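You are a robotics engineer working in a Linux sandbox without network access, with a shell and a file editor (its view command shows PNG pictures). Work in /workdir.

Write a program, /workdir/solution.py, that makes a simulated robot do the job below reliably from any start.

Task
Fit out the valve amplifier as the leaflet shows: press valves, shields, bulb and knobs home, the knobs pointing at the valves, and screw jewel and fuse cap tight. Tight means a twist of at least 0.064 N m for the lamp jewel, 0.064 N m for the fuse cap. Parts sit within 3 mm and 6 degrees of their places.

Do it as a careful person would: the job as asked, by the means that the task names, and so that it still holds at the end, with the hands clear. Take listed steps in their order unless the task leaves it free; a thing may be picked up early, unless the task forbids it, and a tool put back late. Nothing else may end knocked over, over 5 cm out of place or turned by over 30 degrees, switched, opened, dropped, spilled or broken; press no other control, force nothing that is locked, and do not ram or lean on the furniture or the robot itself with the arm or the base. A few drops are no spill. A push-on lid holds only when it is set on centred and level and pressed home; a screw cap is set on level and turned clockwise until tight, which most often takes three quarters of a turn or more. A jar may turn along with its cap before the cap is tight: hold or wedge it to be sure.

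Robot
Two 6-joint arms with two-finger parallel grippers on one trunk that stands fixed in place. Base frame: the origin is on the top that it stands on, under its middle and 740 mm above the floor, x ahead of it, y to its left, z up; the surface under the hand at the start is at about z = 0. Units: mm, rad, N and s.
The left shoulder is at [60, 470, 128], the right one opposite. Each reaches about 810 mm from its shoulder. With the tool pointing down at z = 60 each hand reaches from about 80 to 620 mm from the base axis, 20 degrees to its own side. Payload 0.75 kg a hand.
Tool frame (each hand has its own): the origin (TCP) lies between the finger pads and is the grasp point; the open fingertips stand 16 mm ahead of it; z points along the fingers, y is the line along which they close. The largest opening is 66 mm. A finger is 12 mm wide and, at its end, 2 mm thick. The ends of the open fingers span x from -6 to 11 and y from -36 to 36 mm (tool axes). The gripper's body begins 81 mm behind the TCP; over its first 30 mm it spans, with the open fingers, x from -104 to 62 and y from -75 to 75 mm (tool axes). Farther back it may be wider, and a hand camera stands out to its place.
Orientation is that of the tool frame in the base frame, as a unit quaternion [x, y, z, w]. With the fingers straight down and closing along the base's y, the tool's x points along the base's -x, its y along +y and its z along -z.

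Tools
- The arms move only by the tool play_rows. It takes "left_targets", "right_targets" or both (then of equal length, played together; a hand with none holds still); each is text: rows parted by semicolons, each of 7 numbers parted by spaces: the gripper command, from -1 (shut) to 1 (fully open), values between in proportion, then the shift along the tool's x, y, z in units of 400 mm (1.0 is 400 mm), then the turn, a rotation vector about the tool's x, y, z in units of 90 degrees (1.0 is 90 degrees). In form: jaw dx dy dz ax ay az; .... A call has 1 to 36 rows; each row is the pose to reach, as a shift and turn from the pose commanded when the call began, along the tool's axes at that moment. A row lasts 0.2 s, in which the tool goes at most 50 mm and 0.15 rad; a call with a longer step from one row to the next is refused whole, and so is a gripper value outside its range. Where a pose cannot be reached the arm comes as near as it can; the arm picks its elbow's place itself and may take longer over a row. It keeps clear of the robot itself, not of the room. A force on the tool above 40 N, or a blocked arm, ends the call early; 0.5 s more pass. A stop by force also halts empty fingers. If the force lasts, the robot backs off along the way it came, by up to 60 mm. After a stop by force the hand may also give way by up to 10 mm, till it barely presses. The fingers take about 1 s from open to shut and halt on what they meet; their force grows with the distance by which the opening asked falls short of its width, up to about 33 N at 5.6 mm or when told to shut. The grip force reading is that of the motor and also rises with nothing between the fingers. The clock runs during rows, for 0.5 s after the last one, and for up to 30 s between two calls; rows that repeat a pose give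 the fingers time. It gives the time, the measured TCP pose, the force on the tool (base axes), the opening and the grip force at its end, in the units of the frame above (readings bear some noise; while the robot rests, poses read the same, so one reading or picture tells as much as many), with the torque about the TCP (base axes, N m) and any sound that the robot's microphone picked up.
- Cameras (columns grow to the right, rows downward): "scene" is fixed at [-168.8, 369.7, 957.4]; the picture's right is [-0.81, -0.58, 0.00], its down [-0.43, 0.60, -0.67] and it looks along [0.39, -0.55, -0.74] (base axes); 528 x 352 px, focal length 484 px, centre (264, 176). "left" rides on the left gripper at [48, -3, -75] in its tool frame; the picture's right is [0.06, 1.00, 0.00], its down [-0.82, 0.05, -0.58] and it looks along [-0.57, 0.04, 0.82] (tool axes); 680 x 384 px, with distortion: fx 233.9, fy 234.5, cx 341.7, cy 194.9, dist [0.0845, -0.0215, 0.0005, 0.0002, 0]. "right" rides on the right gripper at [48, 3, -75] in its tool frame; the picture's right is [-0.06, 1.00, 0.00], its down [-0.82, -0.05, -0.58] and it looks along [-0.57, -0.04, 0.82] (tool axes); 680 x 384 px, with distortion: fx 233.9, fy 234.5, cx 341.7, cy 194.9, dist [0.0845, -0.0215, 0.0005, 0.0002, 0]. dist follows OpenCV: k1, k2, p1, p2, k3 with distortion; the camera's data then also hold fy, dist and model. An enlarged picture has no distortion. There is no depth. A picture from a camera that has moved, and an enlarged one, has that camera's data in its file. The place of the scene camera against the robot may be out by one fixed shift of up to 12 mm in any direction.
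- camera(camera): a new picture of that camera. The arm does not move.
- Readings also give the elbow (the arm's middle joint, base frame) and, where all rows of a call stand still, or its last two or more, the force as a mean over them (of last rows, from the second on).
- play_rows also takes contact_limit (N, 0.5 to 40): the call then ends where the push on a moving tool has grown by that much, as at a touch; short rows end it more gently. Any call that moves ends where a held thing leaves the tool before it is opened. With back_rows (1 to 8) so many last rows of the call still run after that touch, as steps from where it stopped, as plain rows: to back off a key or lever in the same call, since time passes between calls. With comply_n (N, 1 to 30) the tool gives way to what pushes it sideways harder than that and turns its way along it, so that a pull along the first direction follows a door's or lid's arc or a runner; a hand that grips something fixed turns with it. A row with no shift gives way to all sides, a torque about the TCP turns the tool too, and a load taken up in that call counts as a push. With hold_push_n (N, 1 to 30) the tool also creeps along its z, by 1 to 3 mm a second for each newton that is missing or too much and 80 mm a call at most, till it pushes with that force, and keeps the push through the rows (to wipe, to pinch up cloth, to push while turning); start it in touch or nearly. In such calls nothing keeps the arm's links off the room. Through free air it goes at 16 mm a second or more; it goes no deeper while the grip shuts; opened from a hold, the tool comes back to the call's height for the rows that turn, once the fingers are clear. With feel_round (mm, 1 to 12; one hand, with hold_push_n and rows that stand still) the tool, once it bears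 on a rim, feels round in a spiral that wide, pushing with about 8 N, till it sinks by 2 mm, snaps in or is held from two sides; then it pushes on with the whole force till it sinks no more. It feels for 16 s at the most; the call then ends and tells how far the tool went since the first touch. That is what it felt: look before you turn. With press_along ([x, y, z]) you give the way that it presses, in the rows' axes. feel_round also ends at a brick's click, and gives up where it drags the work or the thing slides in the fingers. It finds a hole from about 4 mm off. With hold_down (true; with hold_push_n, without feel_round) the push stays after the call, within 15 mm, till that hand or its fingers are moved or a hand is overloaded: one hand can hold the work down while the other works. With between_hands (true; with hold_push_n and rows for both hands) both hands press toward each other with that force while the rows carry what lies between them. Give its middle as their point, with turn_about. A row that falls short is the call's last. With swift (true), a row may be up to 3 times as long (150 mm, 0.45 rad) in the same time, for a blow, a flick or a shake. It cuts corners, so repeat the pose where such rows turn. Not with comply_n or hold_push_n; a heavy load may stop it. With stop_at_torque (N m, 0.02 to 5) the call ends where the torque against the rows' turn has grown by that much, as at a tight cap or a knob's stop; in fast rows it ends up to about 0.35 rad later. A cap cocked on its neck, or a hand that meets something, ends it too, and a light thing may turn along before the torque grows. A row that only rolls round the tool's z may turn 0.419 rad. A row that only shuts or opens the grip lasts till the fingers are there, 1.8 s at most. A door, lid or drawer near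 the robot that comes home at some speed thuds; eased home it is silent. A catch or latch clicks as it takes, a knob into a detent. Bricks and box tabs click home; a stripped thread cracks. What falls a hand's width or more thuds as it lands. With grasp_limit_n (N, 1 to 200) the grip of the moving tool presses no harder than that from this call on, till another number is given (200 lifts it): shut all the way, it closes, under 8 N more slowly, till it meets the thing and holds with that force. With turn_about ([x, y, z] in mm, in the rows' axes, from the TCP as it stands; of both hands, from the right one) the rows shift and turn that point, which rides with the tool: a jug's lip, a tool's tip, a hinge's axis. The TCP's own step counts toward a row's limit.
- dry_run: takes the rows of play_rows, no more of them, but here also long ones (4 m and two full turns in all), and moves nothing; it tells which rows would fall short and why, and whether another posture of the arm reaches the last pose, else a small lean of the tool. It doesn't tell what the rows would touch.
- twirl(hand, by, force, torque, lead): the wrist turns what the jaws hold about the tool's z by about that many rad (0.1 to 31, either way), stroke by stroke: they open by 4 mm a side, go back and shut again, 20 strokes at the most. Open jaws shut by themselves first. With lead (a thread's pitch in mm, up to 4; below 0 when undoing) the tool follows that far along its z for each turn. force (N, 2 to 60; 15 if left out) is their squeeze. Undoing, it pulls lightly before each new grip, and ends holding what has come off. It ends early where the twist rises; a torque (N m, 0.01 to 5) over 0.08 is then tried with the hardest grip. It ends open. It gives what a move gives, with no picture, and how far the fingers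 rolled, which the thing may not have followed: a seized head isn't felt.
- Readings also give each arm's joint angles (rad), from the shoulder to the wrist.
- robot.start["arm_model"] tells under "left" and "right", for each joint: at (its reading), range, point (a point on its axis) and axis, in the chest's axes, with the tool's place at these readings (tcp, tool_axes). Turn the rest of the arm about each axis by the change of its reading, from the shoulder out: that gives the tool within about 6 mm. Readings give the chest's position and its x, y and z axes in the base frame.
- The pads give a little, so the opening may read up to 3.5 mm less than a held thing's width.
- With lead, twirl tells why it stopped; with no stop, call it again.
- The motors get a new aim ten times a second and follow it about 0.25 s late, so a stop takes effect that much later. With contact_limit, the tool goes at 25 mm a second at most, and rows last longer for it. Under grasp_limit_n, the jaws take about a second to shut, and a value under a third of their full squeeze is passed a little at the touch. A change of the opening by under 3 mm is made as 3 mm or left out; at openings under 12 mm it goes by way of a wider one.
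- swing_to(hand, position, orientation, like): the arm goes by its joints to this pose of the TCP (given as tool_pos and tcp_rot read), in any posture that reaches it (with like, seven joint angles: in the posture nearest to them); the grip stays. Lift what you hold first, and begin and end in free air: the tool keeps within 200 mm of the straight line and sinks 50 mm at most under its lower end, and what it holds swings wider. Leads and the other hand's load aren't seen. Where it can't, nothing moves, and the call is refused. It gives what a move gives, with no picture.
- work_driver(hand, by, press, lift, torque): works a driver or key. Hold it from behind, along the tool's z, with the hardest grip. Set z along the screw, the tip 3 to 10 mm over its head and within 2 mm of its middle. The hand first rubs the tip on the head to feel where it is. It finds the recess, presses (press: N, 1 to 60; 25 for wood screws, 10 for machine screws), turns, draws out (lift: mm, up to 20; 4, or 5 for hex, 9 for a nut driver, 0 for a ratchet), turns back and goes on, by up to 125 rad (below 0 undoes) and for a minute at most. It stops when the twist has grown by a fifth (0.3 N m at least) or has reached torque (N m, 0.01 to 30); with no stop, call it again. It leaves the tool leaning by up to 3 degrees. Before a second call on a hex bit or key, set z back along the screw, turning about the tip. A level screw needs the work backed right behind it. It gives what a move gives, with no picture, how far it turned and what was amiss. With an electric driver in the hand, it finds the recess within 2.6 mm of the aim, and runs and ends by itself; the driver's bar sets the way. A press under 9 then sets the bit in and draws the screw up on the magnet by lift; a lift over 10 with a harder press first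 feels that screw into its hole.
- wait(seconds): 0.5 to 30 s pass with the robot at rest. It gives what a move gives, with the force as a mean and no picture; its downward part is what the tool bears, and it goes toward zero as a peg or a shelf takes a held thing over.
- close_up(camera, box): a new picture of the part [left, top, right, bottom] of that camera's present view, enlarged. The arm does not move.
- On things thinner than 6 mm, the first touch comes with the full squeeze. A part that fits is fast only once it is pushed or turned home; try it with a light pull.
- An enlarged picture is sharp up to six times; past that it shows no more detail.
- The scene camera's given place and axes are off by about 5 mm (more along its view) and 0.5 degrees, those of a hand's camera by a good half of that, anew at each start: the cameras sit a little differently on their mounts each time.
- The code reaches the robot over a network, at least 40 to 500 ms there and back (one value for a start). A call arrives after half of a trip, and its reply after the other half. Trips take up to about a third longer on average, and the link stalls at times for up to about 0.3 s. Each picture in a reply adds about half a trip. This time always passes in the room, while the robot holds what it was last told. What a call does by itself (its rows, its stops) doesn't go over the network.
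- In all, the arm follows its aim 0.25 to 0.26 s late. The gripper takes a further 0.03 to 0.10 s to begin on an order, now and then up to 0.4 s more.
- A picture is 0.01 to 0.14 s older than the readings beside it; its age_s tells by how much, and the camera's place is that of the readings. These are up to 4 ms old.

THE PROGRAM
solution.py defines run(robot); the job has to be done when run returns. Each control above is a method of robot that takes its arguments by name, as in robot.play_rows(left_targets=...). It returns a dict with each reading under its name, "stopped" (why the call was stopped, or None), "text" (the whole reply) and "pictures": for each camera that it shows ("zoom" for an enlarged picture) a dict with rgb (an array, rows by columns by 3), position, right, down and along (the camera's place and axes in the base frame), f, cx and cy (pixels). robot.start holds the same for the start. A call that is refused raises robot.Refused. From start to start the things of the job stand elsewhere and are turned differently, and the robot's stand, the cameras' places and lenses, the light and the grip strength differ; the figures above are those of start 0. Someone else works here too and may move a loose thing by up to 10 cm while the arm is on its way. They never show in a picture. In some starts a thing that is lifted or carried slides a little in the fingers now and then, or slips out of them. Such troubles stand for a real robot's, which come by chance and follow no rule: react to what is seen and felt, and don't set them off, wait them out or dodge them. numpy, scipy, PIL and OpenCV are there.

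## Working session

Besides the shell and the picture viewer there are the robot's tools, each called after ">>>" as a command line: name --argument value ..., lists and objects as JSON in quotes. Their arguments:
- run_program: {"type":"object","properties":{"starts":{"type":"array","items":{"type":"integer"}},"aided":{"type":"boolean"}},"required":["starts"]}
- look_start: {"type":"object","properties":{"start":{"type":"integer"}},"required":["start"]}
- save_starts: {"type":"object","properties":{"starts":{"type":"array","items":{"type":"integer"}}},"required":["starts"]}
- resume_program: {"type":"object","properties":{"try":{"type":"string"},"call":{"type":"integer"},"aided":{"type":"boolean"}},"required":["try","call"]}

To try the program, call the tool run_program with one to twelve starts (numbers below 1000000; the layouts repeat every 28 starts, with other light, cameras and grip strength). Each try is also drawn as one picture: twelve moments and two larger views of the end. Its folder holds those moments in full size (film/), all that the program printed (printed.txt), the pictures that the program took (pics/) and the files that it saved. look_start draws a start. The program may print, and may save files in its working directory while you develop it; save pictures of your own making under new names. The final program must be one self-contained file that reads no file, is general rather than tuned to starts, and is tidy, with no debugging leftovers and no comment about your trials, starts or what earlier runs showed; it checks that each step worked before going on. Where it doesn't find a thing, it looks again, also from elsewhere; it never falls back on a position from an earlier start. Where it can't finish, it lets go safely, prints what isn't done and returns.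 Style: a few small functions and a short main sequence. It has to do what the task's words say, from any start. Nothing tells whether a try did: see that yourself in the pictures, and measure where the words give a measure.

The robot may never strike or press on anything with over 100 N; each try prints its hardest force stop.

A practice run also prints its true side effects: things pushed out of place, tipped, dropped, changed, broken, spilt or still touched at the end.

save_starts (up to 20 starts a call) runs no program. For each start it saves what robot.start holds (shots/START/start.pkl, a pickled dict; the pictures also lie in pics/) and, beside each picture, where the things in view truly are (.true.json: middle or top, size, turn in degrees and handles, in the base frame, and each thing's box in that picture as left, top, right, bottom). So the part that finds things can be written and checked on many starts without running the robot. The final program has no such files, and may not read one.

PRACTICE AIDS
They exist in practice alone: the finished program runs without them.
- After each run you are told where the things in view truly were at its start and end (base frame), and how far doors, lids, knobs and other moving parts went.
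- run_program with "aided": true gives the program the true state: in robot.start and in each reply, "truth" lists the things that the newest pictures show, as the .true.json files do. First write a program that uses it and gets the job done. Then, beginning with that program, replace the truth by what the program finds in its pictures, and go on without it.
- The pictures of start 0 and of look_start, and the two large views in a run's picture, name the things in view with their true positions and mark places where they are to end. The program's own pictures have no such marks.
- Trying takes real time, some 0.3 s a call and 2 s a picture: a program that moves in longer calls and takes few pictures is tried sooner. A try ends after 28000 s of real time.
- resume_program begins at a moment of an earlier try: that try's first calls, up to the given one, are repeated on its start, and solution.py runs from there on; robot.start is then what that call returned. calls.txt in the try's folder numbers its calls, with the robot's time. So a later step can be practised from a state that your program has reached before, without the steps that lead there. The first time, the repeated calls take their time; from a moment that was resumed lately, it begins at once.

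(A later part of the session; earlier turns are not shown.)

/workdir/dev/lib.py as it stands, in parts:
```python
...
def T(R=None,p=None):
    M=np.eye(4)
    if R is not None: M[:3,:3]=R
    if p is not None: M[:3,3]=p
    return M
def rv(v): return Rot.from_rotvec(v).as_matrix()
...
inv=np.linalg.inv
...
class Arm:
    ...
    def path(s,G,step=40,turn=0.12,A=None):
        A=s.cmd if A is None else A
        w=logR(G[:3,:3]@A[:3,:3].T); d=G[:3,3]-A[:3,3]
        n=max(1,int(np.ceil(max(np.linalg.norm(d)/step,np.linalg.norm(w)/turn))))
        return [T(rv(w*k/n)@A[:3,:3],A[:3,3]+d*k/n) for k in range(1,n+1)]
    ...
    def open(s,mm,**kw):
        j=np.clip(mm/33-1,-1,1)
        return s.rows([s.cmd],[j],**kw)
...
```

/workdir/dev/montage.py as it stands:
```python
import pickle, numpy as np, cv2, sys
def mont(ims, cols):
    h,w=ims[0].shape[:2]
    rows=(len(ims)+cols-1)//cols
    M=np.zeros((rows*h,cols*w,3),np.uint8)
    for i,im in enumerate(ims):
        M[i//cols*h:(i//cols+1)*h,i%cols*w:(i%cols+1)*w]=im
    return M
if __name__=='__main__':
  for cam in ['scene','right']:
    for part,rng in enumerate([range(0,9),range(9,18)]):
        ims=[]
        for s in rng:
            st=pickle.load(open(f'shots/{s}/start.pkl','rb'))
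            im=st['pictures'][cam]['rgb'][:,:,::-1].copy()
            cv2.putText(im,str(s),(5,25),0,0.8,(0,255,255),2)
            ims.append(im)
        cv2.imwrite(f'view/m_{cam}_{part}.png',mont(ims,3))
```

View /workdir/view/a.png

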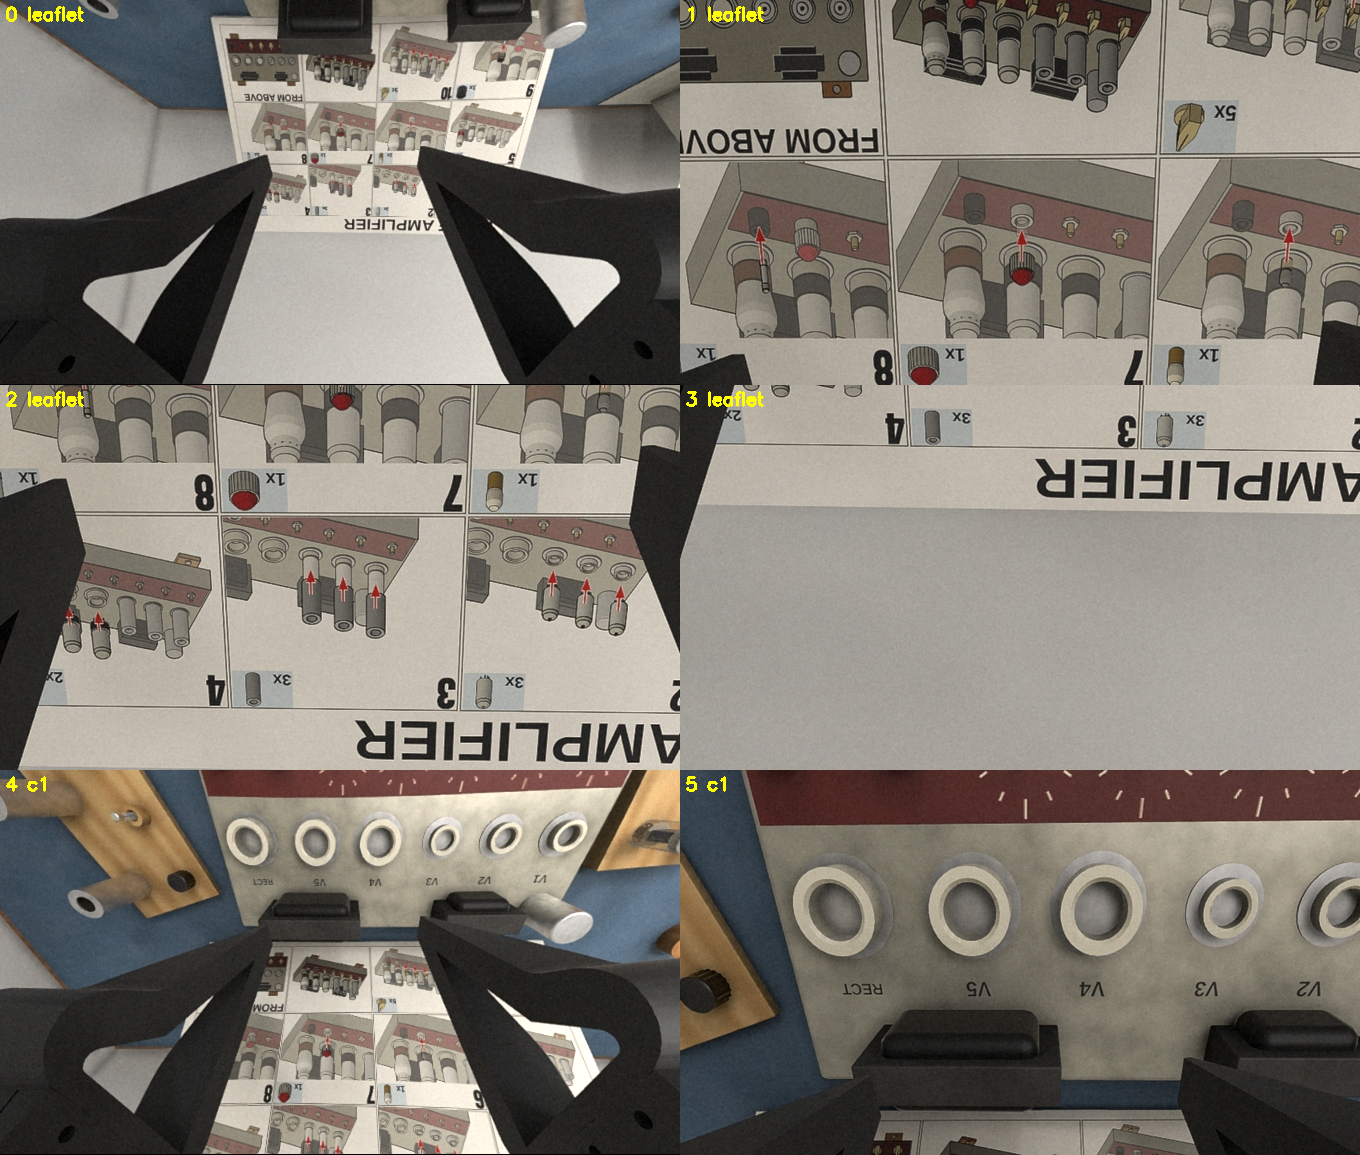

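View /workdir/view/b.png

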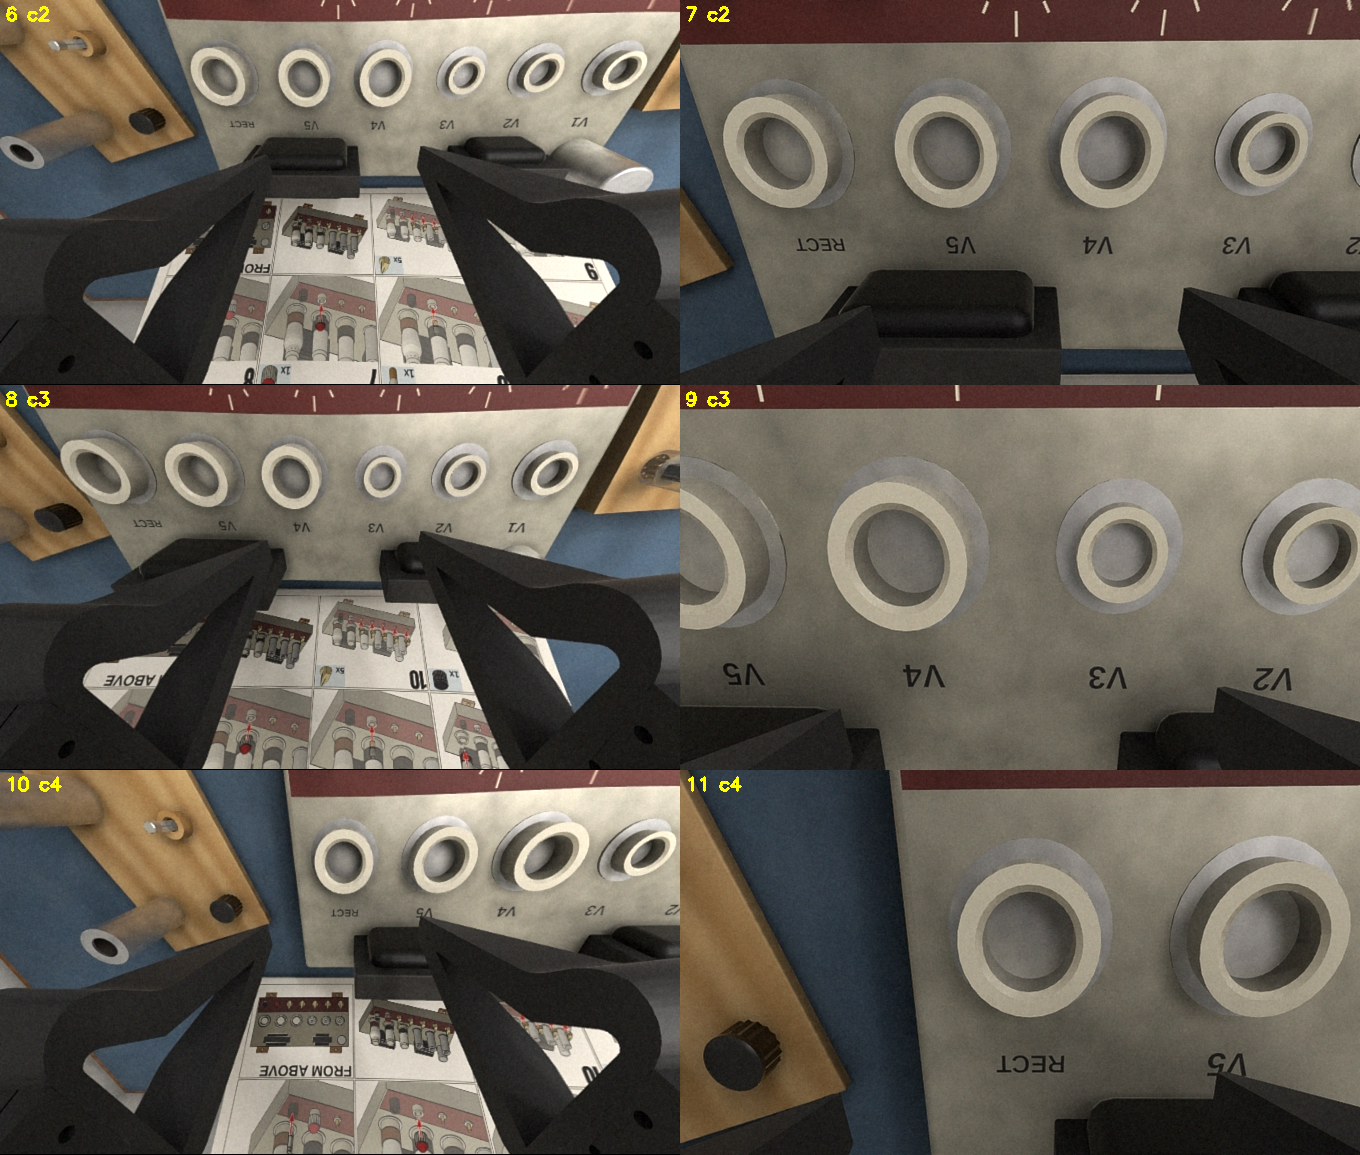

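View /workdir/view/c.png

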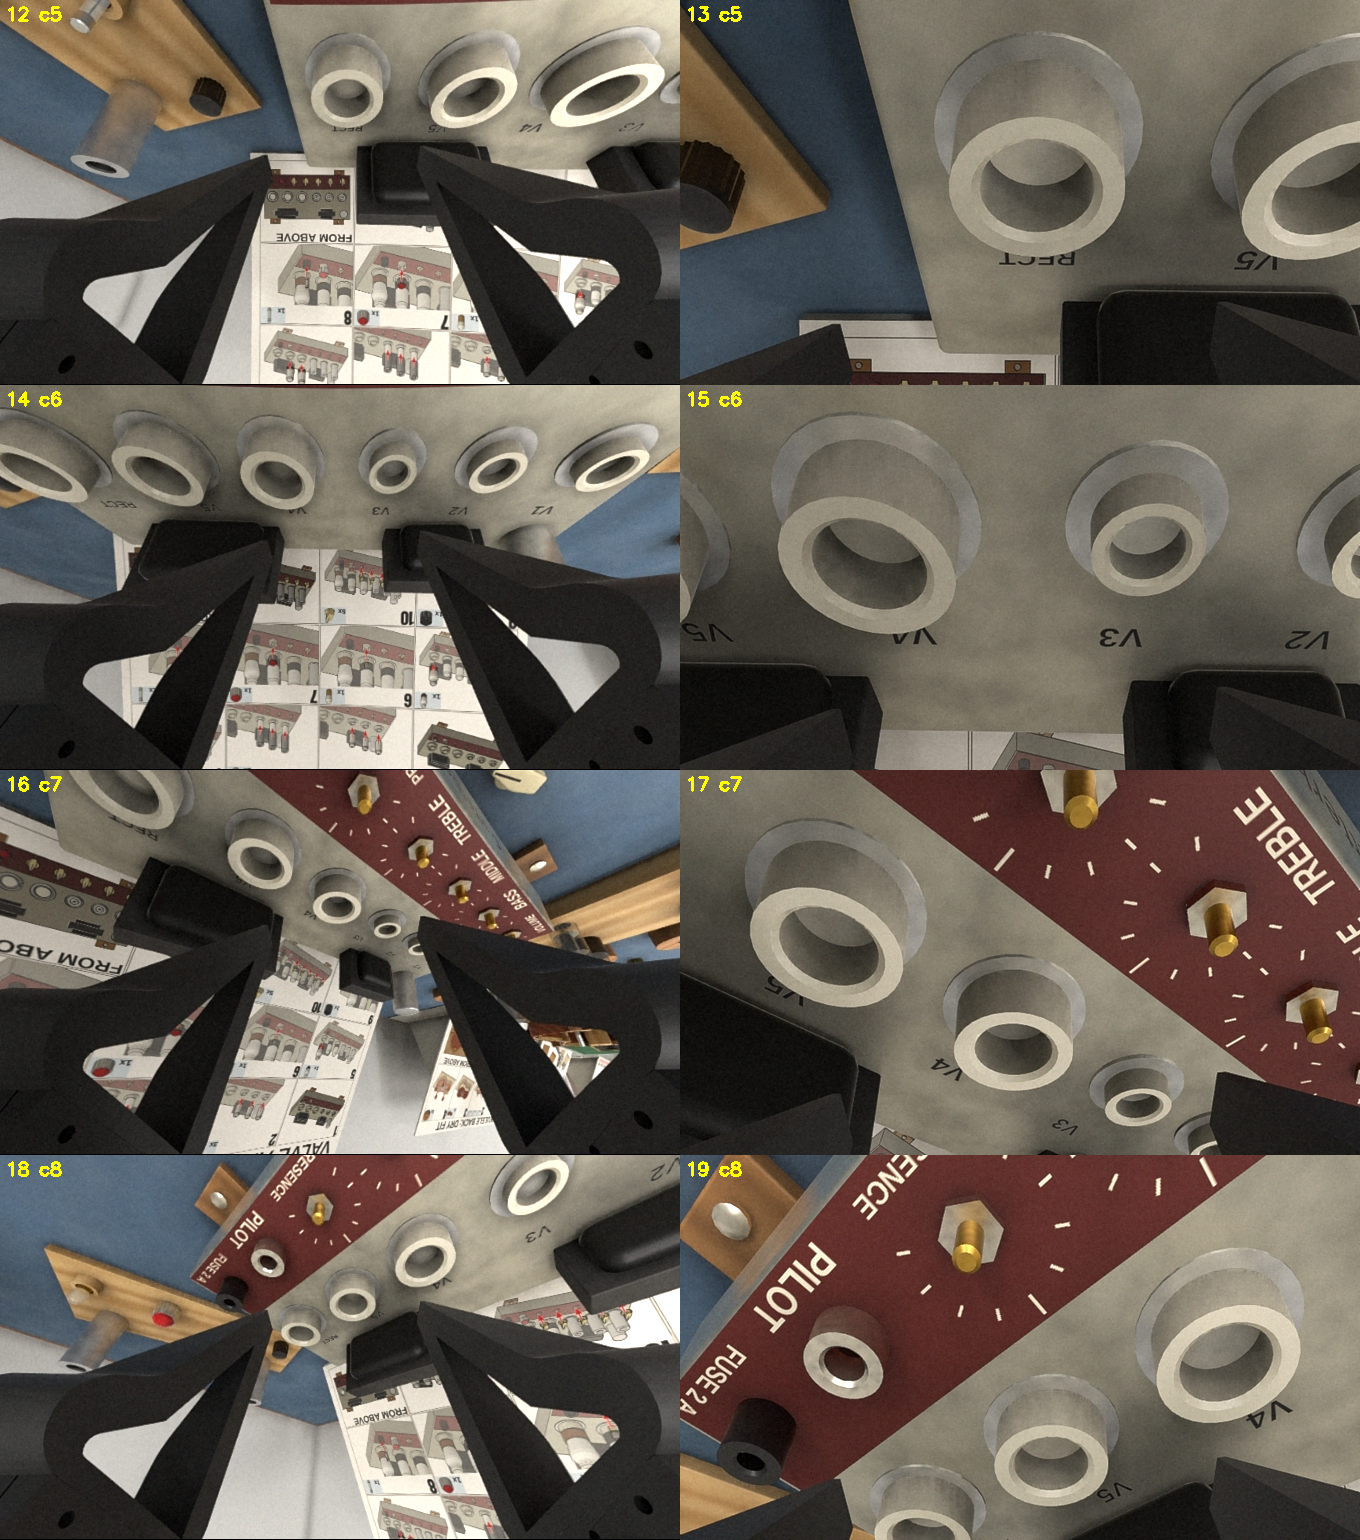

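View /workdir/view/d.png

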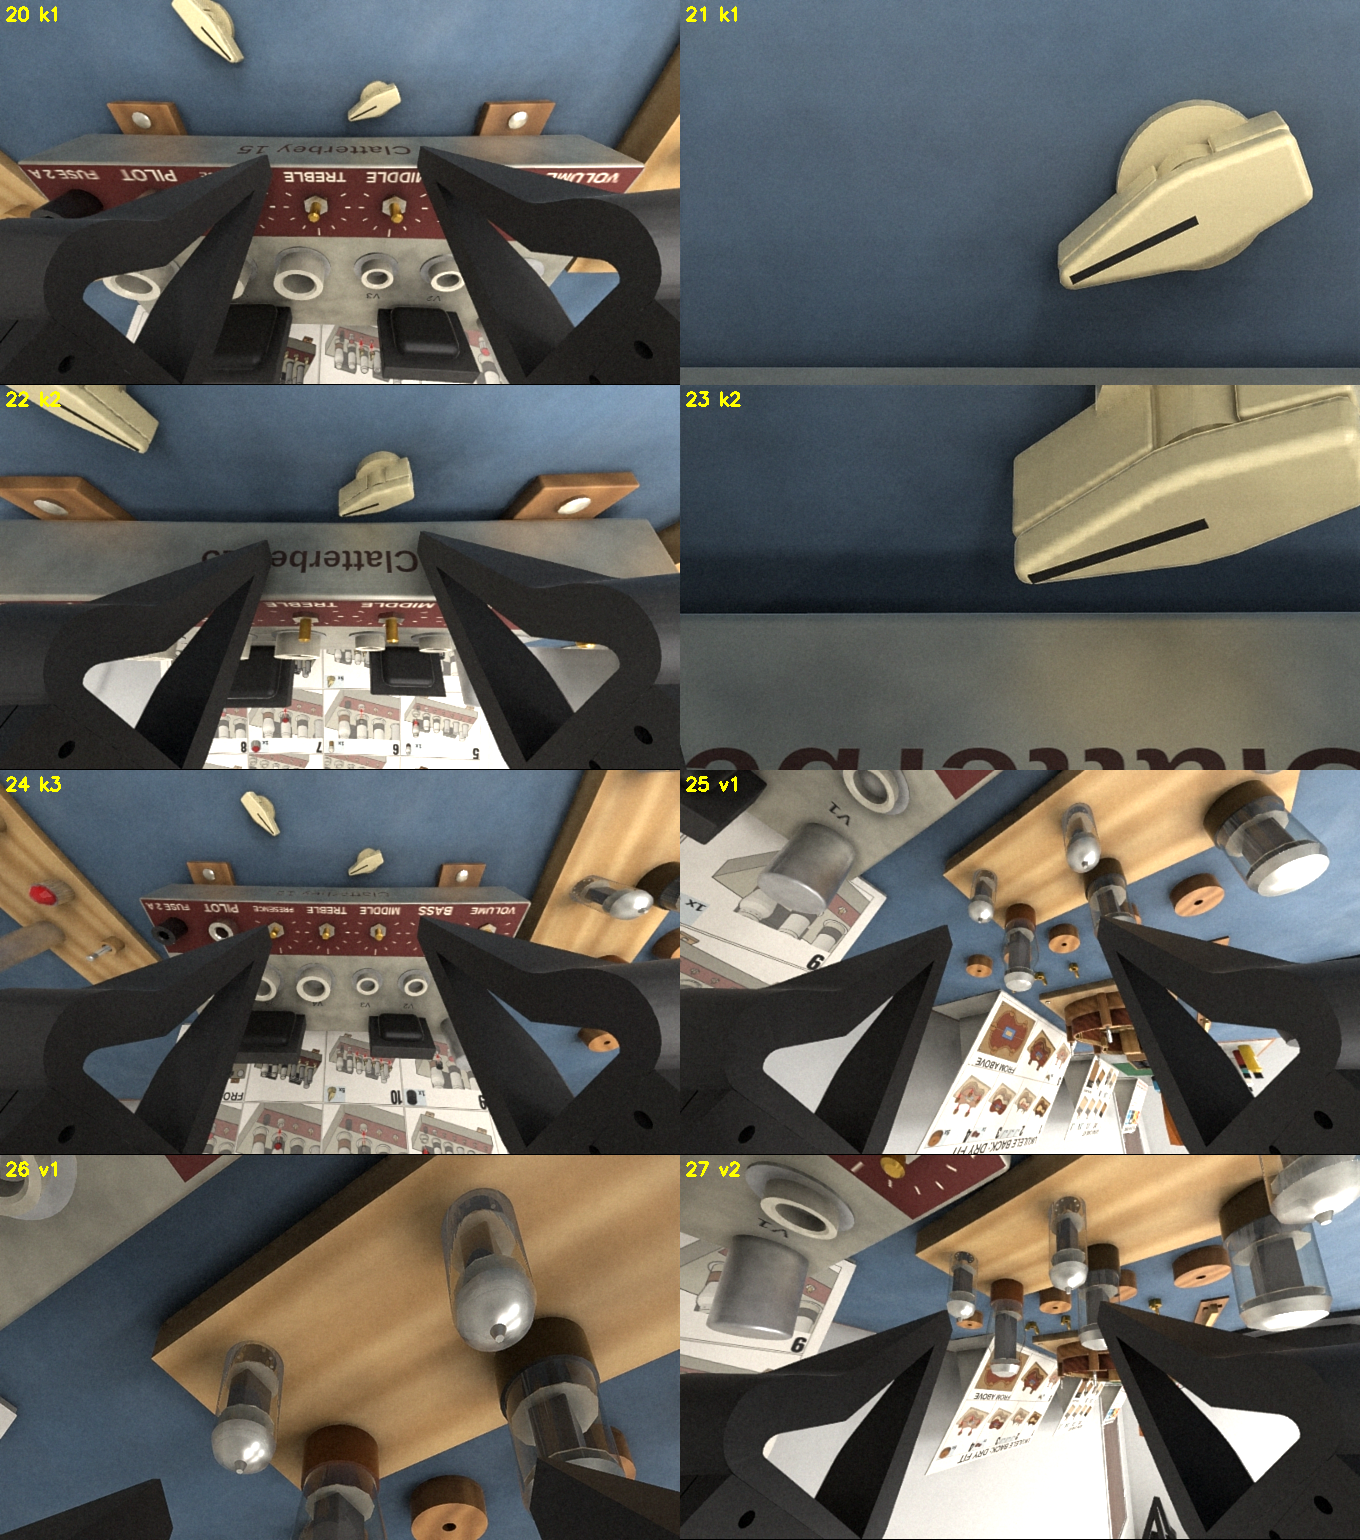

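View /workdir/view/e.png

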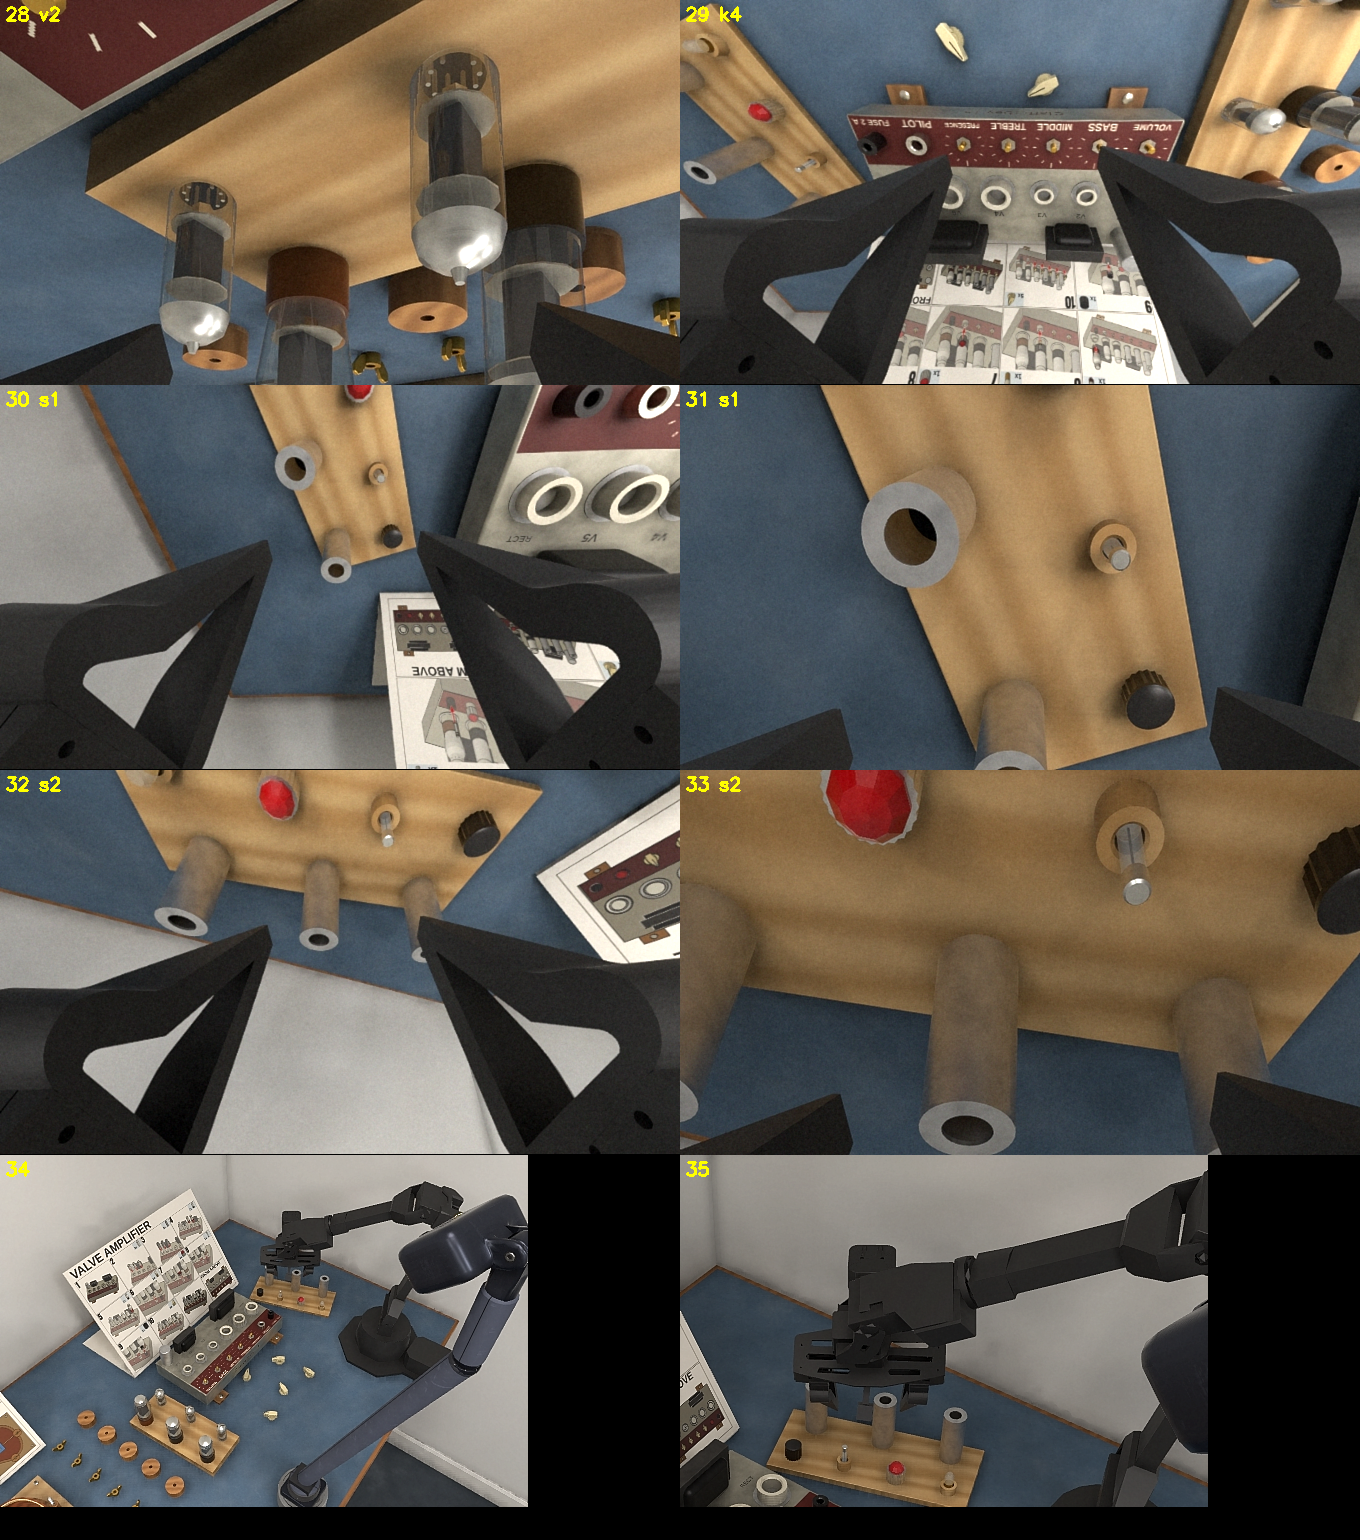

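```bash
cd /workdir; cat > dev/vis.py <<'E'
from lib import *
from scipy.optimize import least_squares
from scipy.ndimage import map_coordinates
def campose(p):
    return T(Rot.from_matrix(np.array([p['right'],p['down'],p['along']]).T).as_matrix(),p['position'])
def proj(p,C,X):
    """C: camera pose in the frame of X"""
    Y=(np.atleast_2d(X)-C[:3,3])@C[:3,:3]
    z=np.maximum(Y[:,2],1); x=Y[:,0]/z;y=Y[:,1]/z
    if 'dist' in p:
        k1,k2,p1,p2,k3=p['dist']; r2=x*x+y*y; r2c=np.minimum(r2,2.8); g=1+k1*r2c+k2*r2c*r2c
        x,y=x*g+2*p1*x*y+p2*(r2+2*x*x), y*g+p1*(r2+2*y*y)+2*p2*x*y
    return np.c_[p['f']*x+p['cx']-0.5,p.get('fy',p['f'])*y+p['cy']-0.5]
def ray(p,C,uv):
    uv=np.atleast_2d(np.array(uv,float))+0.5
    K=np.array([[p['f'],0,p['cx']],[0,p.get('fy',p['f']),p['cy']],[0,0,1]])
    xy=cv2.undistortPointsIter(uv[:,None],K,np.array(p.get('dist',np.zeros(5)),float),None,None,(3,30,1e-8))[:,0]
    d=np.c_[xy,np.ones(len(xy))]@C[:3,:3].T
    return d/np.linalg.norm(d,axis=1)[:,None]
def onz(p,C,uv,z):
    d=ray(p,C,uv); return C[:3,3]+d*((z-C[2,3])/d[:,2])[:,None]
def tri(obs):
    A=np.zeros((3,3));b=np.zeros(3)
    for p,C,uv in obs:
        d=ray(p,C,uv)[0]; P=np.eye(3)-np.outer(d,d); A+=P;b+=P@C[:3,3]
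    return np.linalg.solve(A,b)
def se(v): return T(rv(v[:3]),v[3:6])
def ortho(p,C,z,x0,x1,y0,y1,s):
    xs=np.arange(x1,x0,-1/s);ys=np.arange(y1,y0,-1/s)
    X,Y=np.meshgrid(xs,ys,indexing='ij')
    uv=proj(p,C,np.c_[X.ravel(),Y.ravel(),np.full(X.size,z)]).astype(np.float32).reshape(*X.shape,2)
    return cv2.remap(p['rgb'],uv[...,0],uv[...,1],cv2.INTER_CUBIC)
E
python3 - <<'E'
import sys; sys.path.insert(0,'/workdir/dev')
from vis import *
L=pickle.load(open('runs/004_start0/log.pkl','rb'))
print({k:v for k,v in L[5].items() if k not in('rgb','truth')})
print(inv(L[4]['pose'])@campose(L[4]))
def t(name,*o): 
    obs=[(L[i],campose(L[i]),uv) for i,uv in o]; X=tri(obs); print(name,X,[np.round(proj(p,C,X)[0]-uv,1) for p,C,uv in obs])
t('RECT',(4,(248,72)),(6,(218,76)),(8,(96,88)),(10,(344,92)),(12,(347,94)))
t('V5',(4,(315,72)),(6,(304,77)),(8,(200,90)),(10,(444,90)),(12,(473,95)),(16,(260,86)),(18,(352,146)))
t('V4',(4,(381,73)),(6,(385,78)),(8,(291,92)),(10,(552,86)),(12,(607,93)),(16,(337,136)),(18,(425,106)),(20,(297,280)))
t('V3',(4,(442,70)),(6,(466,75)),(8,(382,92)),(14,(392,88)),(18,(536,30)),(20,(377,277)))
t('V2',(4,(504,68)),(6,(544,73)),(8,(465,90)),(14,(498,87)))
t('V1',(4,(570,66)),(6,(625,68)),(8,(558,88)),(14,(613,86)))
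t('pilot',(18,(268,107)),(24,(221,163)),(29,(237,146)))
t('fuse',(18,(232,145)),(24,(165,164)),(29,(189,147)))
t('presence',(16,(366,34)),(18,(318,64)),(24,(274,164)),(29,(284,149)))
t('treble',(16,(423,90)),(20,(314,215)),(24,(326,164)),(29,(328,149)))
t('middle',(16,(462,128)),(20,(399,215)),(24,(379,164)),(29,(375,150)))
t('knob',(20,(378,103)),(24,(369,92)),(29,(365,85)))
E
```

```text
{'position': array([ 351.2, -247.5,  274.1]), 'right': array([ 0.06,  1.  , -0.01]), 'down': array([ 0.82, -0.04,  0.57]), 'along': array([ 0.57, -0.05, -0.82]), 'f': 484.8, 'cx': 343.3, 'cy': 387.8, 'age_s': 0.03, 'pose': array([[  -1.  ,    0.  ,   -0.  ,  399.4 ],
       [   0.  ,    1.  ,   -0.01, -251.8 ],
       [  -0.  ,   -0.01,   -1.  ,  198.9 ],
       [   0.  ,    0.  ,    0.  ,    1.  ]]), 'cmd': array([[  -1.,    0.,    0.,  400.],
       [   0.,    1.,    0., -250.],
       [   0.,    0.,   -1.,  200.],
       [   0.,    0.,    0.,    1.]]), 'q': array([ 0.58,  0.15,  1.47, -0.01,  1.52,  0.58]), 'tag': 'c1', 'opening': 66.0, 'box': [170, 0, 510, 192], 'cam': 'right'}
[[ -0.06  -0.82  -0.57  48.21]
 [  1.    -0.05  -0.04   3.1 ]
 [  0.    -0.57   0.82 -75.34]
 [  0.     0.     0.     1.  ]]
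RECT [ 376.81 -327.31   63.05] [array([-1.6, -0. ]), array([-0.5,  2.3]), array([2.3, 9.8]), array([ 2.9, -9.1]), array([ 1.3, -5.5])]
V5 [ 379.11 -274.21   62.3 ] [array([-1.5, -0.5]), array([-1.5,  1.1]), array([-1.8,  8.9]), array([  4.8, -11.2]), array([ -0.9, -12.9]), array([0.4, 6.3]), array([4.6, 0.2])]
V4 [ 381.09 -223.41   65.16] [array([-3.1, -2.8]), array([-1.8, -1.2]), array([-3.1,  8.4]), array([  6.8, -12.3]), array([ -3.2, -13.3]), array([-2.5, -0.9]), array([ 3.6, -0.9]), array([ 9.3, 11.4])]
V3 [ 384.55 -171.25   55.42] [array([-0. , -2.6]), array([-3.1, -2.2]), array([-2.5,  5.4]), array([-6.5,  3.5]), array([ 3. , -6.3]), array([7.4, 2. ])]
V2 [ 387.62 -121.02   54.48] [array([ 3.1, -3. ]), array([ 0.8, -3.2]), array([1.8, 5.8]), array([-7.4, -0.1])]
V1 [389.28 -74.36  57.51] [array([ 4.3, -4.5]), array([ 5.2, -1.8]), array([0.5, 4.7]), array([-14.2,  -0.4])]
pilot [ 323.63 -302.6    46.2 ] [array([-0.9, -2.5]), array([0.8, 0.4]), array([-1.2,  1. ])]
fuse [ 322.48 -349.16   47.98] [array([-1.4, -2.7]), array([1.1, 1.1]), array([-1.4,  1. ])]
presence [ 320.19 -250.22   65.07] [array([ 0.9, -4.5]), array([-2.1, -7.4]), array([1. , 4.1]), array([-1.3,  1. ])]
treble [ 320.27 -208.63   65.41] [array([ 4. , -8.4]), array([3., 5.]), array([0.3, 2.2]), array([-0.8, -0.4])]
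middle [ 322.69 -165.8    66.2 ] [array([ 4. , -7.9]), array([3.4, 6. ]), array([1. , 2.9]), array([-1.3, -0.6])]
knob [ 280.59 -170.95    5.14] [array([ 1.6, -1.3]), array([-0.7,  0.2]), array([-0.3,  0.6])]
```

```bash
cd /workdir; cat > dev/ba0.py <<'E'
from vis import *
L=pickle.load(open('/workdir/runs/004_start0/log.pkl','rb'))
O={}
def t(name,*o): O[name]=o
t('RECT',(4,(248,72)),(6,(218,76)),(8,(96,88)),(10,(344,92)),(12,(347,94)),(16,(131,12)),(18,(301,175)))
t('V5',(4,(315,72)),(6,(304,77)),(8,(200,90)),(10,(444,90)),(12,(473,95)),(16,(260,86)),(18,(352,146)),(14,(159,92)),(24,(261,218)))
t('V4',(4,(381,73)),(6,(385,78)),(8,(291,92)),(10,(552,86)),(12,(607,93)),(16,(337,136)),(18,(425,106)),(20,(297,280)),(14,(277,96)),(24,(313,219)),(29,(316,197)))
t('V3',(4,(442,70)),(6,(466,75)),(8,(382,92)),(14,(392,88)),(18,(536,30)),(20,(377,277)),(24,(367,215)),(29,(363,196)),(10,(650,83)),(16,(385,157)))
t('V2',(4,(504,68)),(6,(544,73)),(8,(465,90)),(14,(498,87)),(24,(415,217)),(29,(406,197)),(20,(449,279)))
t('V1',(4,(570,66)),(6,(625,68)),(8,(558,88)),(14,(613,86)))
t('pilot',(18,(268,107)),(24,(221,163)),(29,(237,146)))
t('fuse',(18,(232,145)),(24,(165,164)),(29,(189,147)))
t('presence',(16,(366,34)),(18,(318,64)),(24,(274,164)),(29,(284,149)))
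t('treble',(16,(423,90)),(20,(314,215)),(24,(326,164)),(29,(328,149)))
t('middle',(16,(462,128)),(20,(399,215)),(24,(379,164)),(29,(375,150)))
t('knob',(20,(378,103)),(24,(369,92)),(29,(365,85)))
t('cFR',(20,(20,165)),(24,(141,132)),(29,(167,115)),(18,(190,123)))
t('cFL',(20,(641,168)),(24,(530,138)),(29,(505,122)))
t('cBR',(4,(205,27)),(6,(170,28)),(10,(291,27)),(12,(272,4)))
t('cBL',(4,(620,14)),(6,(668,10)),(8,(615,28)))
names=list(O); idx=sorted({i for o in O.values() for i,_ in o})
C0={i:campose(L[i]) for i in idx}
X0=np.array([tri([(L[i],C0[i],uv) for i,uv in O[n]]) for n in names])
def unpack(v):
    return v[:3*len(names)].reshape(-1,3),{i:L[i]['pose']@se(v[3*len(names)+6*k:][:6])@inv(L[i]['pose'])@C0[i] for k,i in enumerate(idx)}
def res(v):
    X,C=unpack(v); r=[]
    for n,x in zip(names,X):
        for i,uv in O[n]: r+=list(proj(L[i],C[i],x)[0]-uv)
    e=v[3*len(names):].reshape(-1,6)
    return np.r_[r,(e/[.04,.04,.04,5,5,5]).ravel()]
s=least_squares(res,np.r_[X0.ravel(),np.zeros(6*len(idx))],loss='soft_l1')
X,C=unpack(s.x)
for n,x in zip(names,X): print(n,x)
for k,i in enumerate(idx):
    e=s.x[3*len(names)+6*k:][:6]; print(i,L[i]['tag'],np.degrees(e[:3]),e[3:])
print(np.abs(s.fun).max())
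pickle.dump((dict(zip(names,X)),C),open('/workdir/dev/ba0.pkl','wb'))
E
cd dev; python3 ba0.py
```

```text
RECT [ 374.82 -328.52   63.39]
V5 [ 377.31 -275.56   62.66]
V4 [ 378.96 -224.03   64.75]
V3 [ 381.73 -172.81   59.46]
V2 [ 383.56 -127.11   61.07]
V1 [385.35 -81.3   62.82]
pilot [ 322.37 -295.96   55.1 ]
fuse [ 321.14 -339.44   58.56]
presence [ 322.2  -249.9    62.97]
treble [ 323.42 -206.97   63.82]
middle [ 325.47 -163.3    64.24]
knob [ 275.36 -172.37   41.67]
cFR [ 296.85 -355.3    45.12]
cFL [315.28 -44.85  46.95]
cBR [ 347.67 -353.82   51.83]
cBL [359.12   0.57 -11.51]
4 c1 [-0.34 -1.14 -1.08] [ 5.46 -2.54 -0.16]
6 c2 [ 0.01  1.45 -0.52] [ 0.49 -1.93 -1.51]
8 c3 [-0.6   4.99 -0.88] [-6.82 -3.2   0.08]
10 c4 [-0.53 -0.77 -1.22] [5.94 0.53 2.26]
12 c5 [ 0.49  0.32 -1.75] [2.83 0.37 2.98]
14 c6 [ 0.64 -0.39 -0.7 ] [-2.53 -2.38  2.47]
16 c7 [ 1.22  1.37 -1.39] [-0.24  1.21 -1.23]
18 c8 [-0.02 -3.92  0.22] [ 5.92  0.84 -0.61]
20 k1 [-0.06  0.13 -0.35] [-3.43  3.46 -2.13]
24 k3 [-0.14  0.85 -0.55] [-3.93  1.39 -2.37]
29 k4 [-0.11 -1.07 -0.74] [ 0.65  0.1  -0.21]
3.569306499735916
```

```bash
cd /workdir; cat >> dev/vis.py <<'E'
LUM=np.array([1,1,1])/3; RED=np.array([0.6,-1,0.0]); 
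def circle(c,r,n=48,a0=0,a1=2*np.pi):
    a=np.linspace(a0,a1,n,endpoint=False); d=np.c_[np.cos(a),np.sin(a),0*a]
    return np.array(c)+r*d, np.c_[-d[:,1],d[:,0],0*a]
def line(a,b,n):
    a=np.array(a,float);b=np.array(b,float); t=(np.arange(n)+.5)/n
    return a+t[:,None]*(b-a), np.tile((b-a)/np.linalg.norm(b-a),(n,1))
def find_edges(p,C,X,Tn,W,reach,minstep=8):
    """X points, Tn tangents (inside on the left seen from above), W colour weights: W.(inside-outside)>0"""
    uv=proj(p,C,X); t=proj(p,C,X+0.05*Tn)-uv; t/=np.linalg.norm(t,axis=1)[:,None]+1e-12
    n=np.c_[-t[:,1],t[:,0]]
    s=np.arange(-reach-1.5,reach+1.51,0.5)
    P=uv[:,None]+s[None,:,None]*n[:,None]
    if 'im' not in p: p['im']=cv2.GaussianBlur(p['rgb'].astype(np.float32),(0,0),0.7)
    im=p['im']; prof=0
    for k in (-1.2,0,1.2):
        Q=(P+k*t[:,None]).astype(np.float32)
        prof=prof+cv2.remap(im,Q[...,0],Q[...,1],cv2.INTER_LINEAR,borderMode=cv2.BORDER_REPLICATE)/3
    v=np.einsum('nsc,nc->ns',prof,W)
    g=v[:,:-4]-v[:,4:]; ss=s[2:-2]
    k=np.clip(g.argmax(1),1,g.shape[1]-2); i=np.arange(len(k))
    a,b,c=g[i,k-1],g[i,k],g[i,k+1]
    off=ss[k]+0.5*np.clip(0.5*(a-c)/np.minimum(a-2*b+c,-1e-6),-1,1)
    h,w=im.shape[:2]
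    ok=(b>minstep)&(b>=a)&(b>=c)&(uv[:,0]>3)&(uv[:,0]<w-4)&(uv[:,1]>3)&(uv[:,1]<h-4)&(((X-C[:3,3])@C[:3,2])>20)
    return uv+off[:,None]*n,n,ok,b
def draw(p,C,X,col=(0,255,0),im=None,s=2):
    if im is None: im=cv2.resize(np.clip(p['rgb'][:,:,::-1]*1.2,0,255).astype(np.uint8),None,fx=s,fy=s,interpolation=cv2.INTER_CUBIC)
    ok=((X-C[:3,3])@C[:3,2])>10
    for u,v in (proj(p,C,X[ok])+.5)*s-.5:
        if abs(u)<1e4 and abs(v)<1e4: cv2.circle(im,(int(u*8+.5),int(v*8+.5)),8,col,-1,cv2.LINE_AA,3)
    return im
E
cat > dev/ba1.py <<'E'
from vis import *
from montage import mont
L=pickle.load(open('/workdir/runs/004_start0/log.pkl','rb'))
Xs,C=pickle.load(open('/workdir/dev/ba0.pkl','rb'))
i=24
for i in (8,16,18,29):
    cv2.imwrite(f'/workdir/view/o{i}.png',ortho(L[i+(i<20)],C[i],46,280,460,-380,-30,3)[:,:,::-1])
ims=[cv2.imread(f'/workdir/view/o{i}.png') for i in (8,16,18,29)]
cv2.imwrite('/workdir/view/a.png',cv2.resize(mont(ims,2),None,fx=.75,fy=.75,interpolation=cv2.INTER_AREA))
E
cd dev; python3 ba1.py
```

```text
(no output)
```

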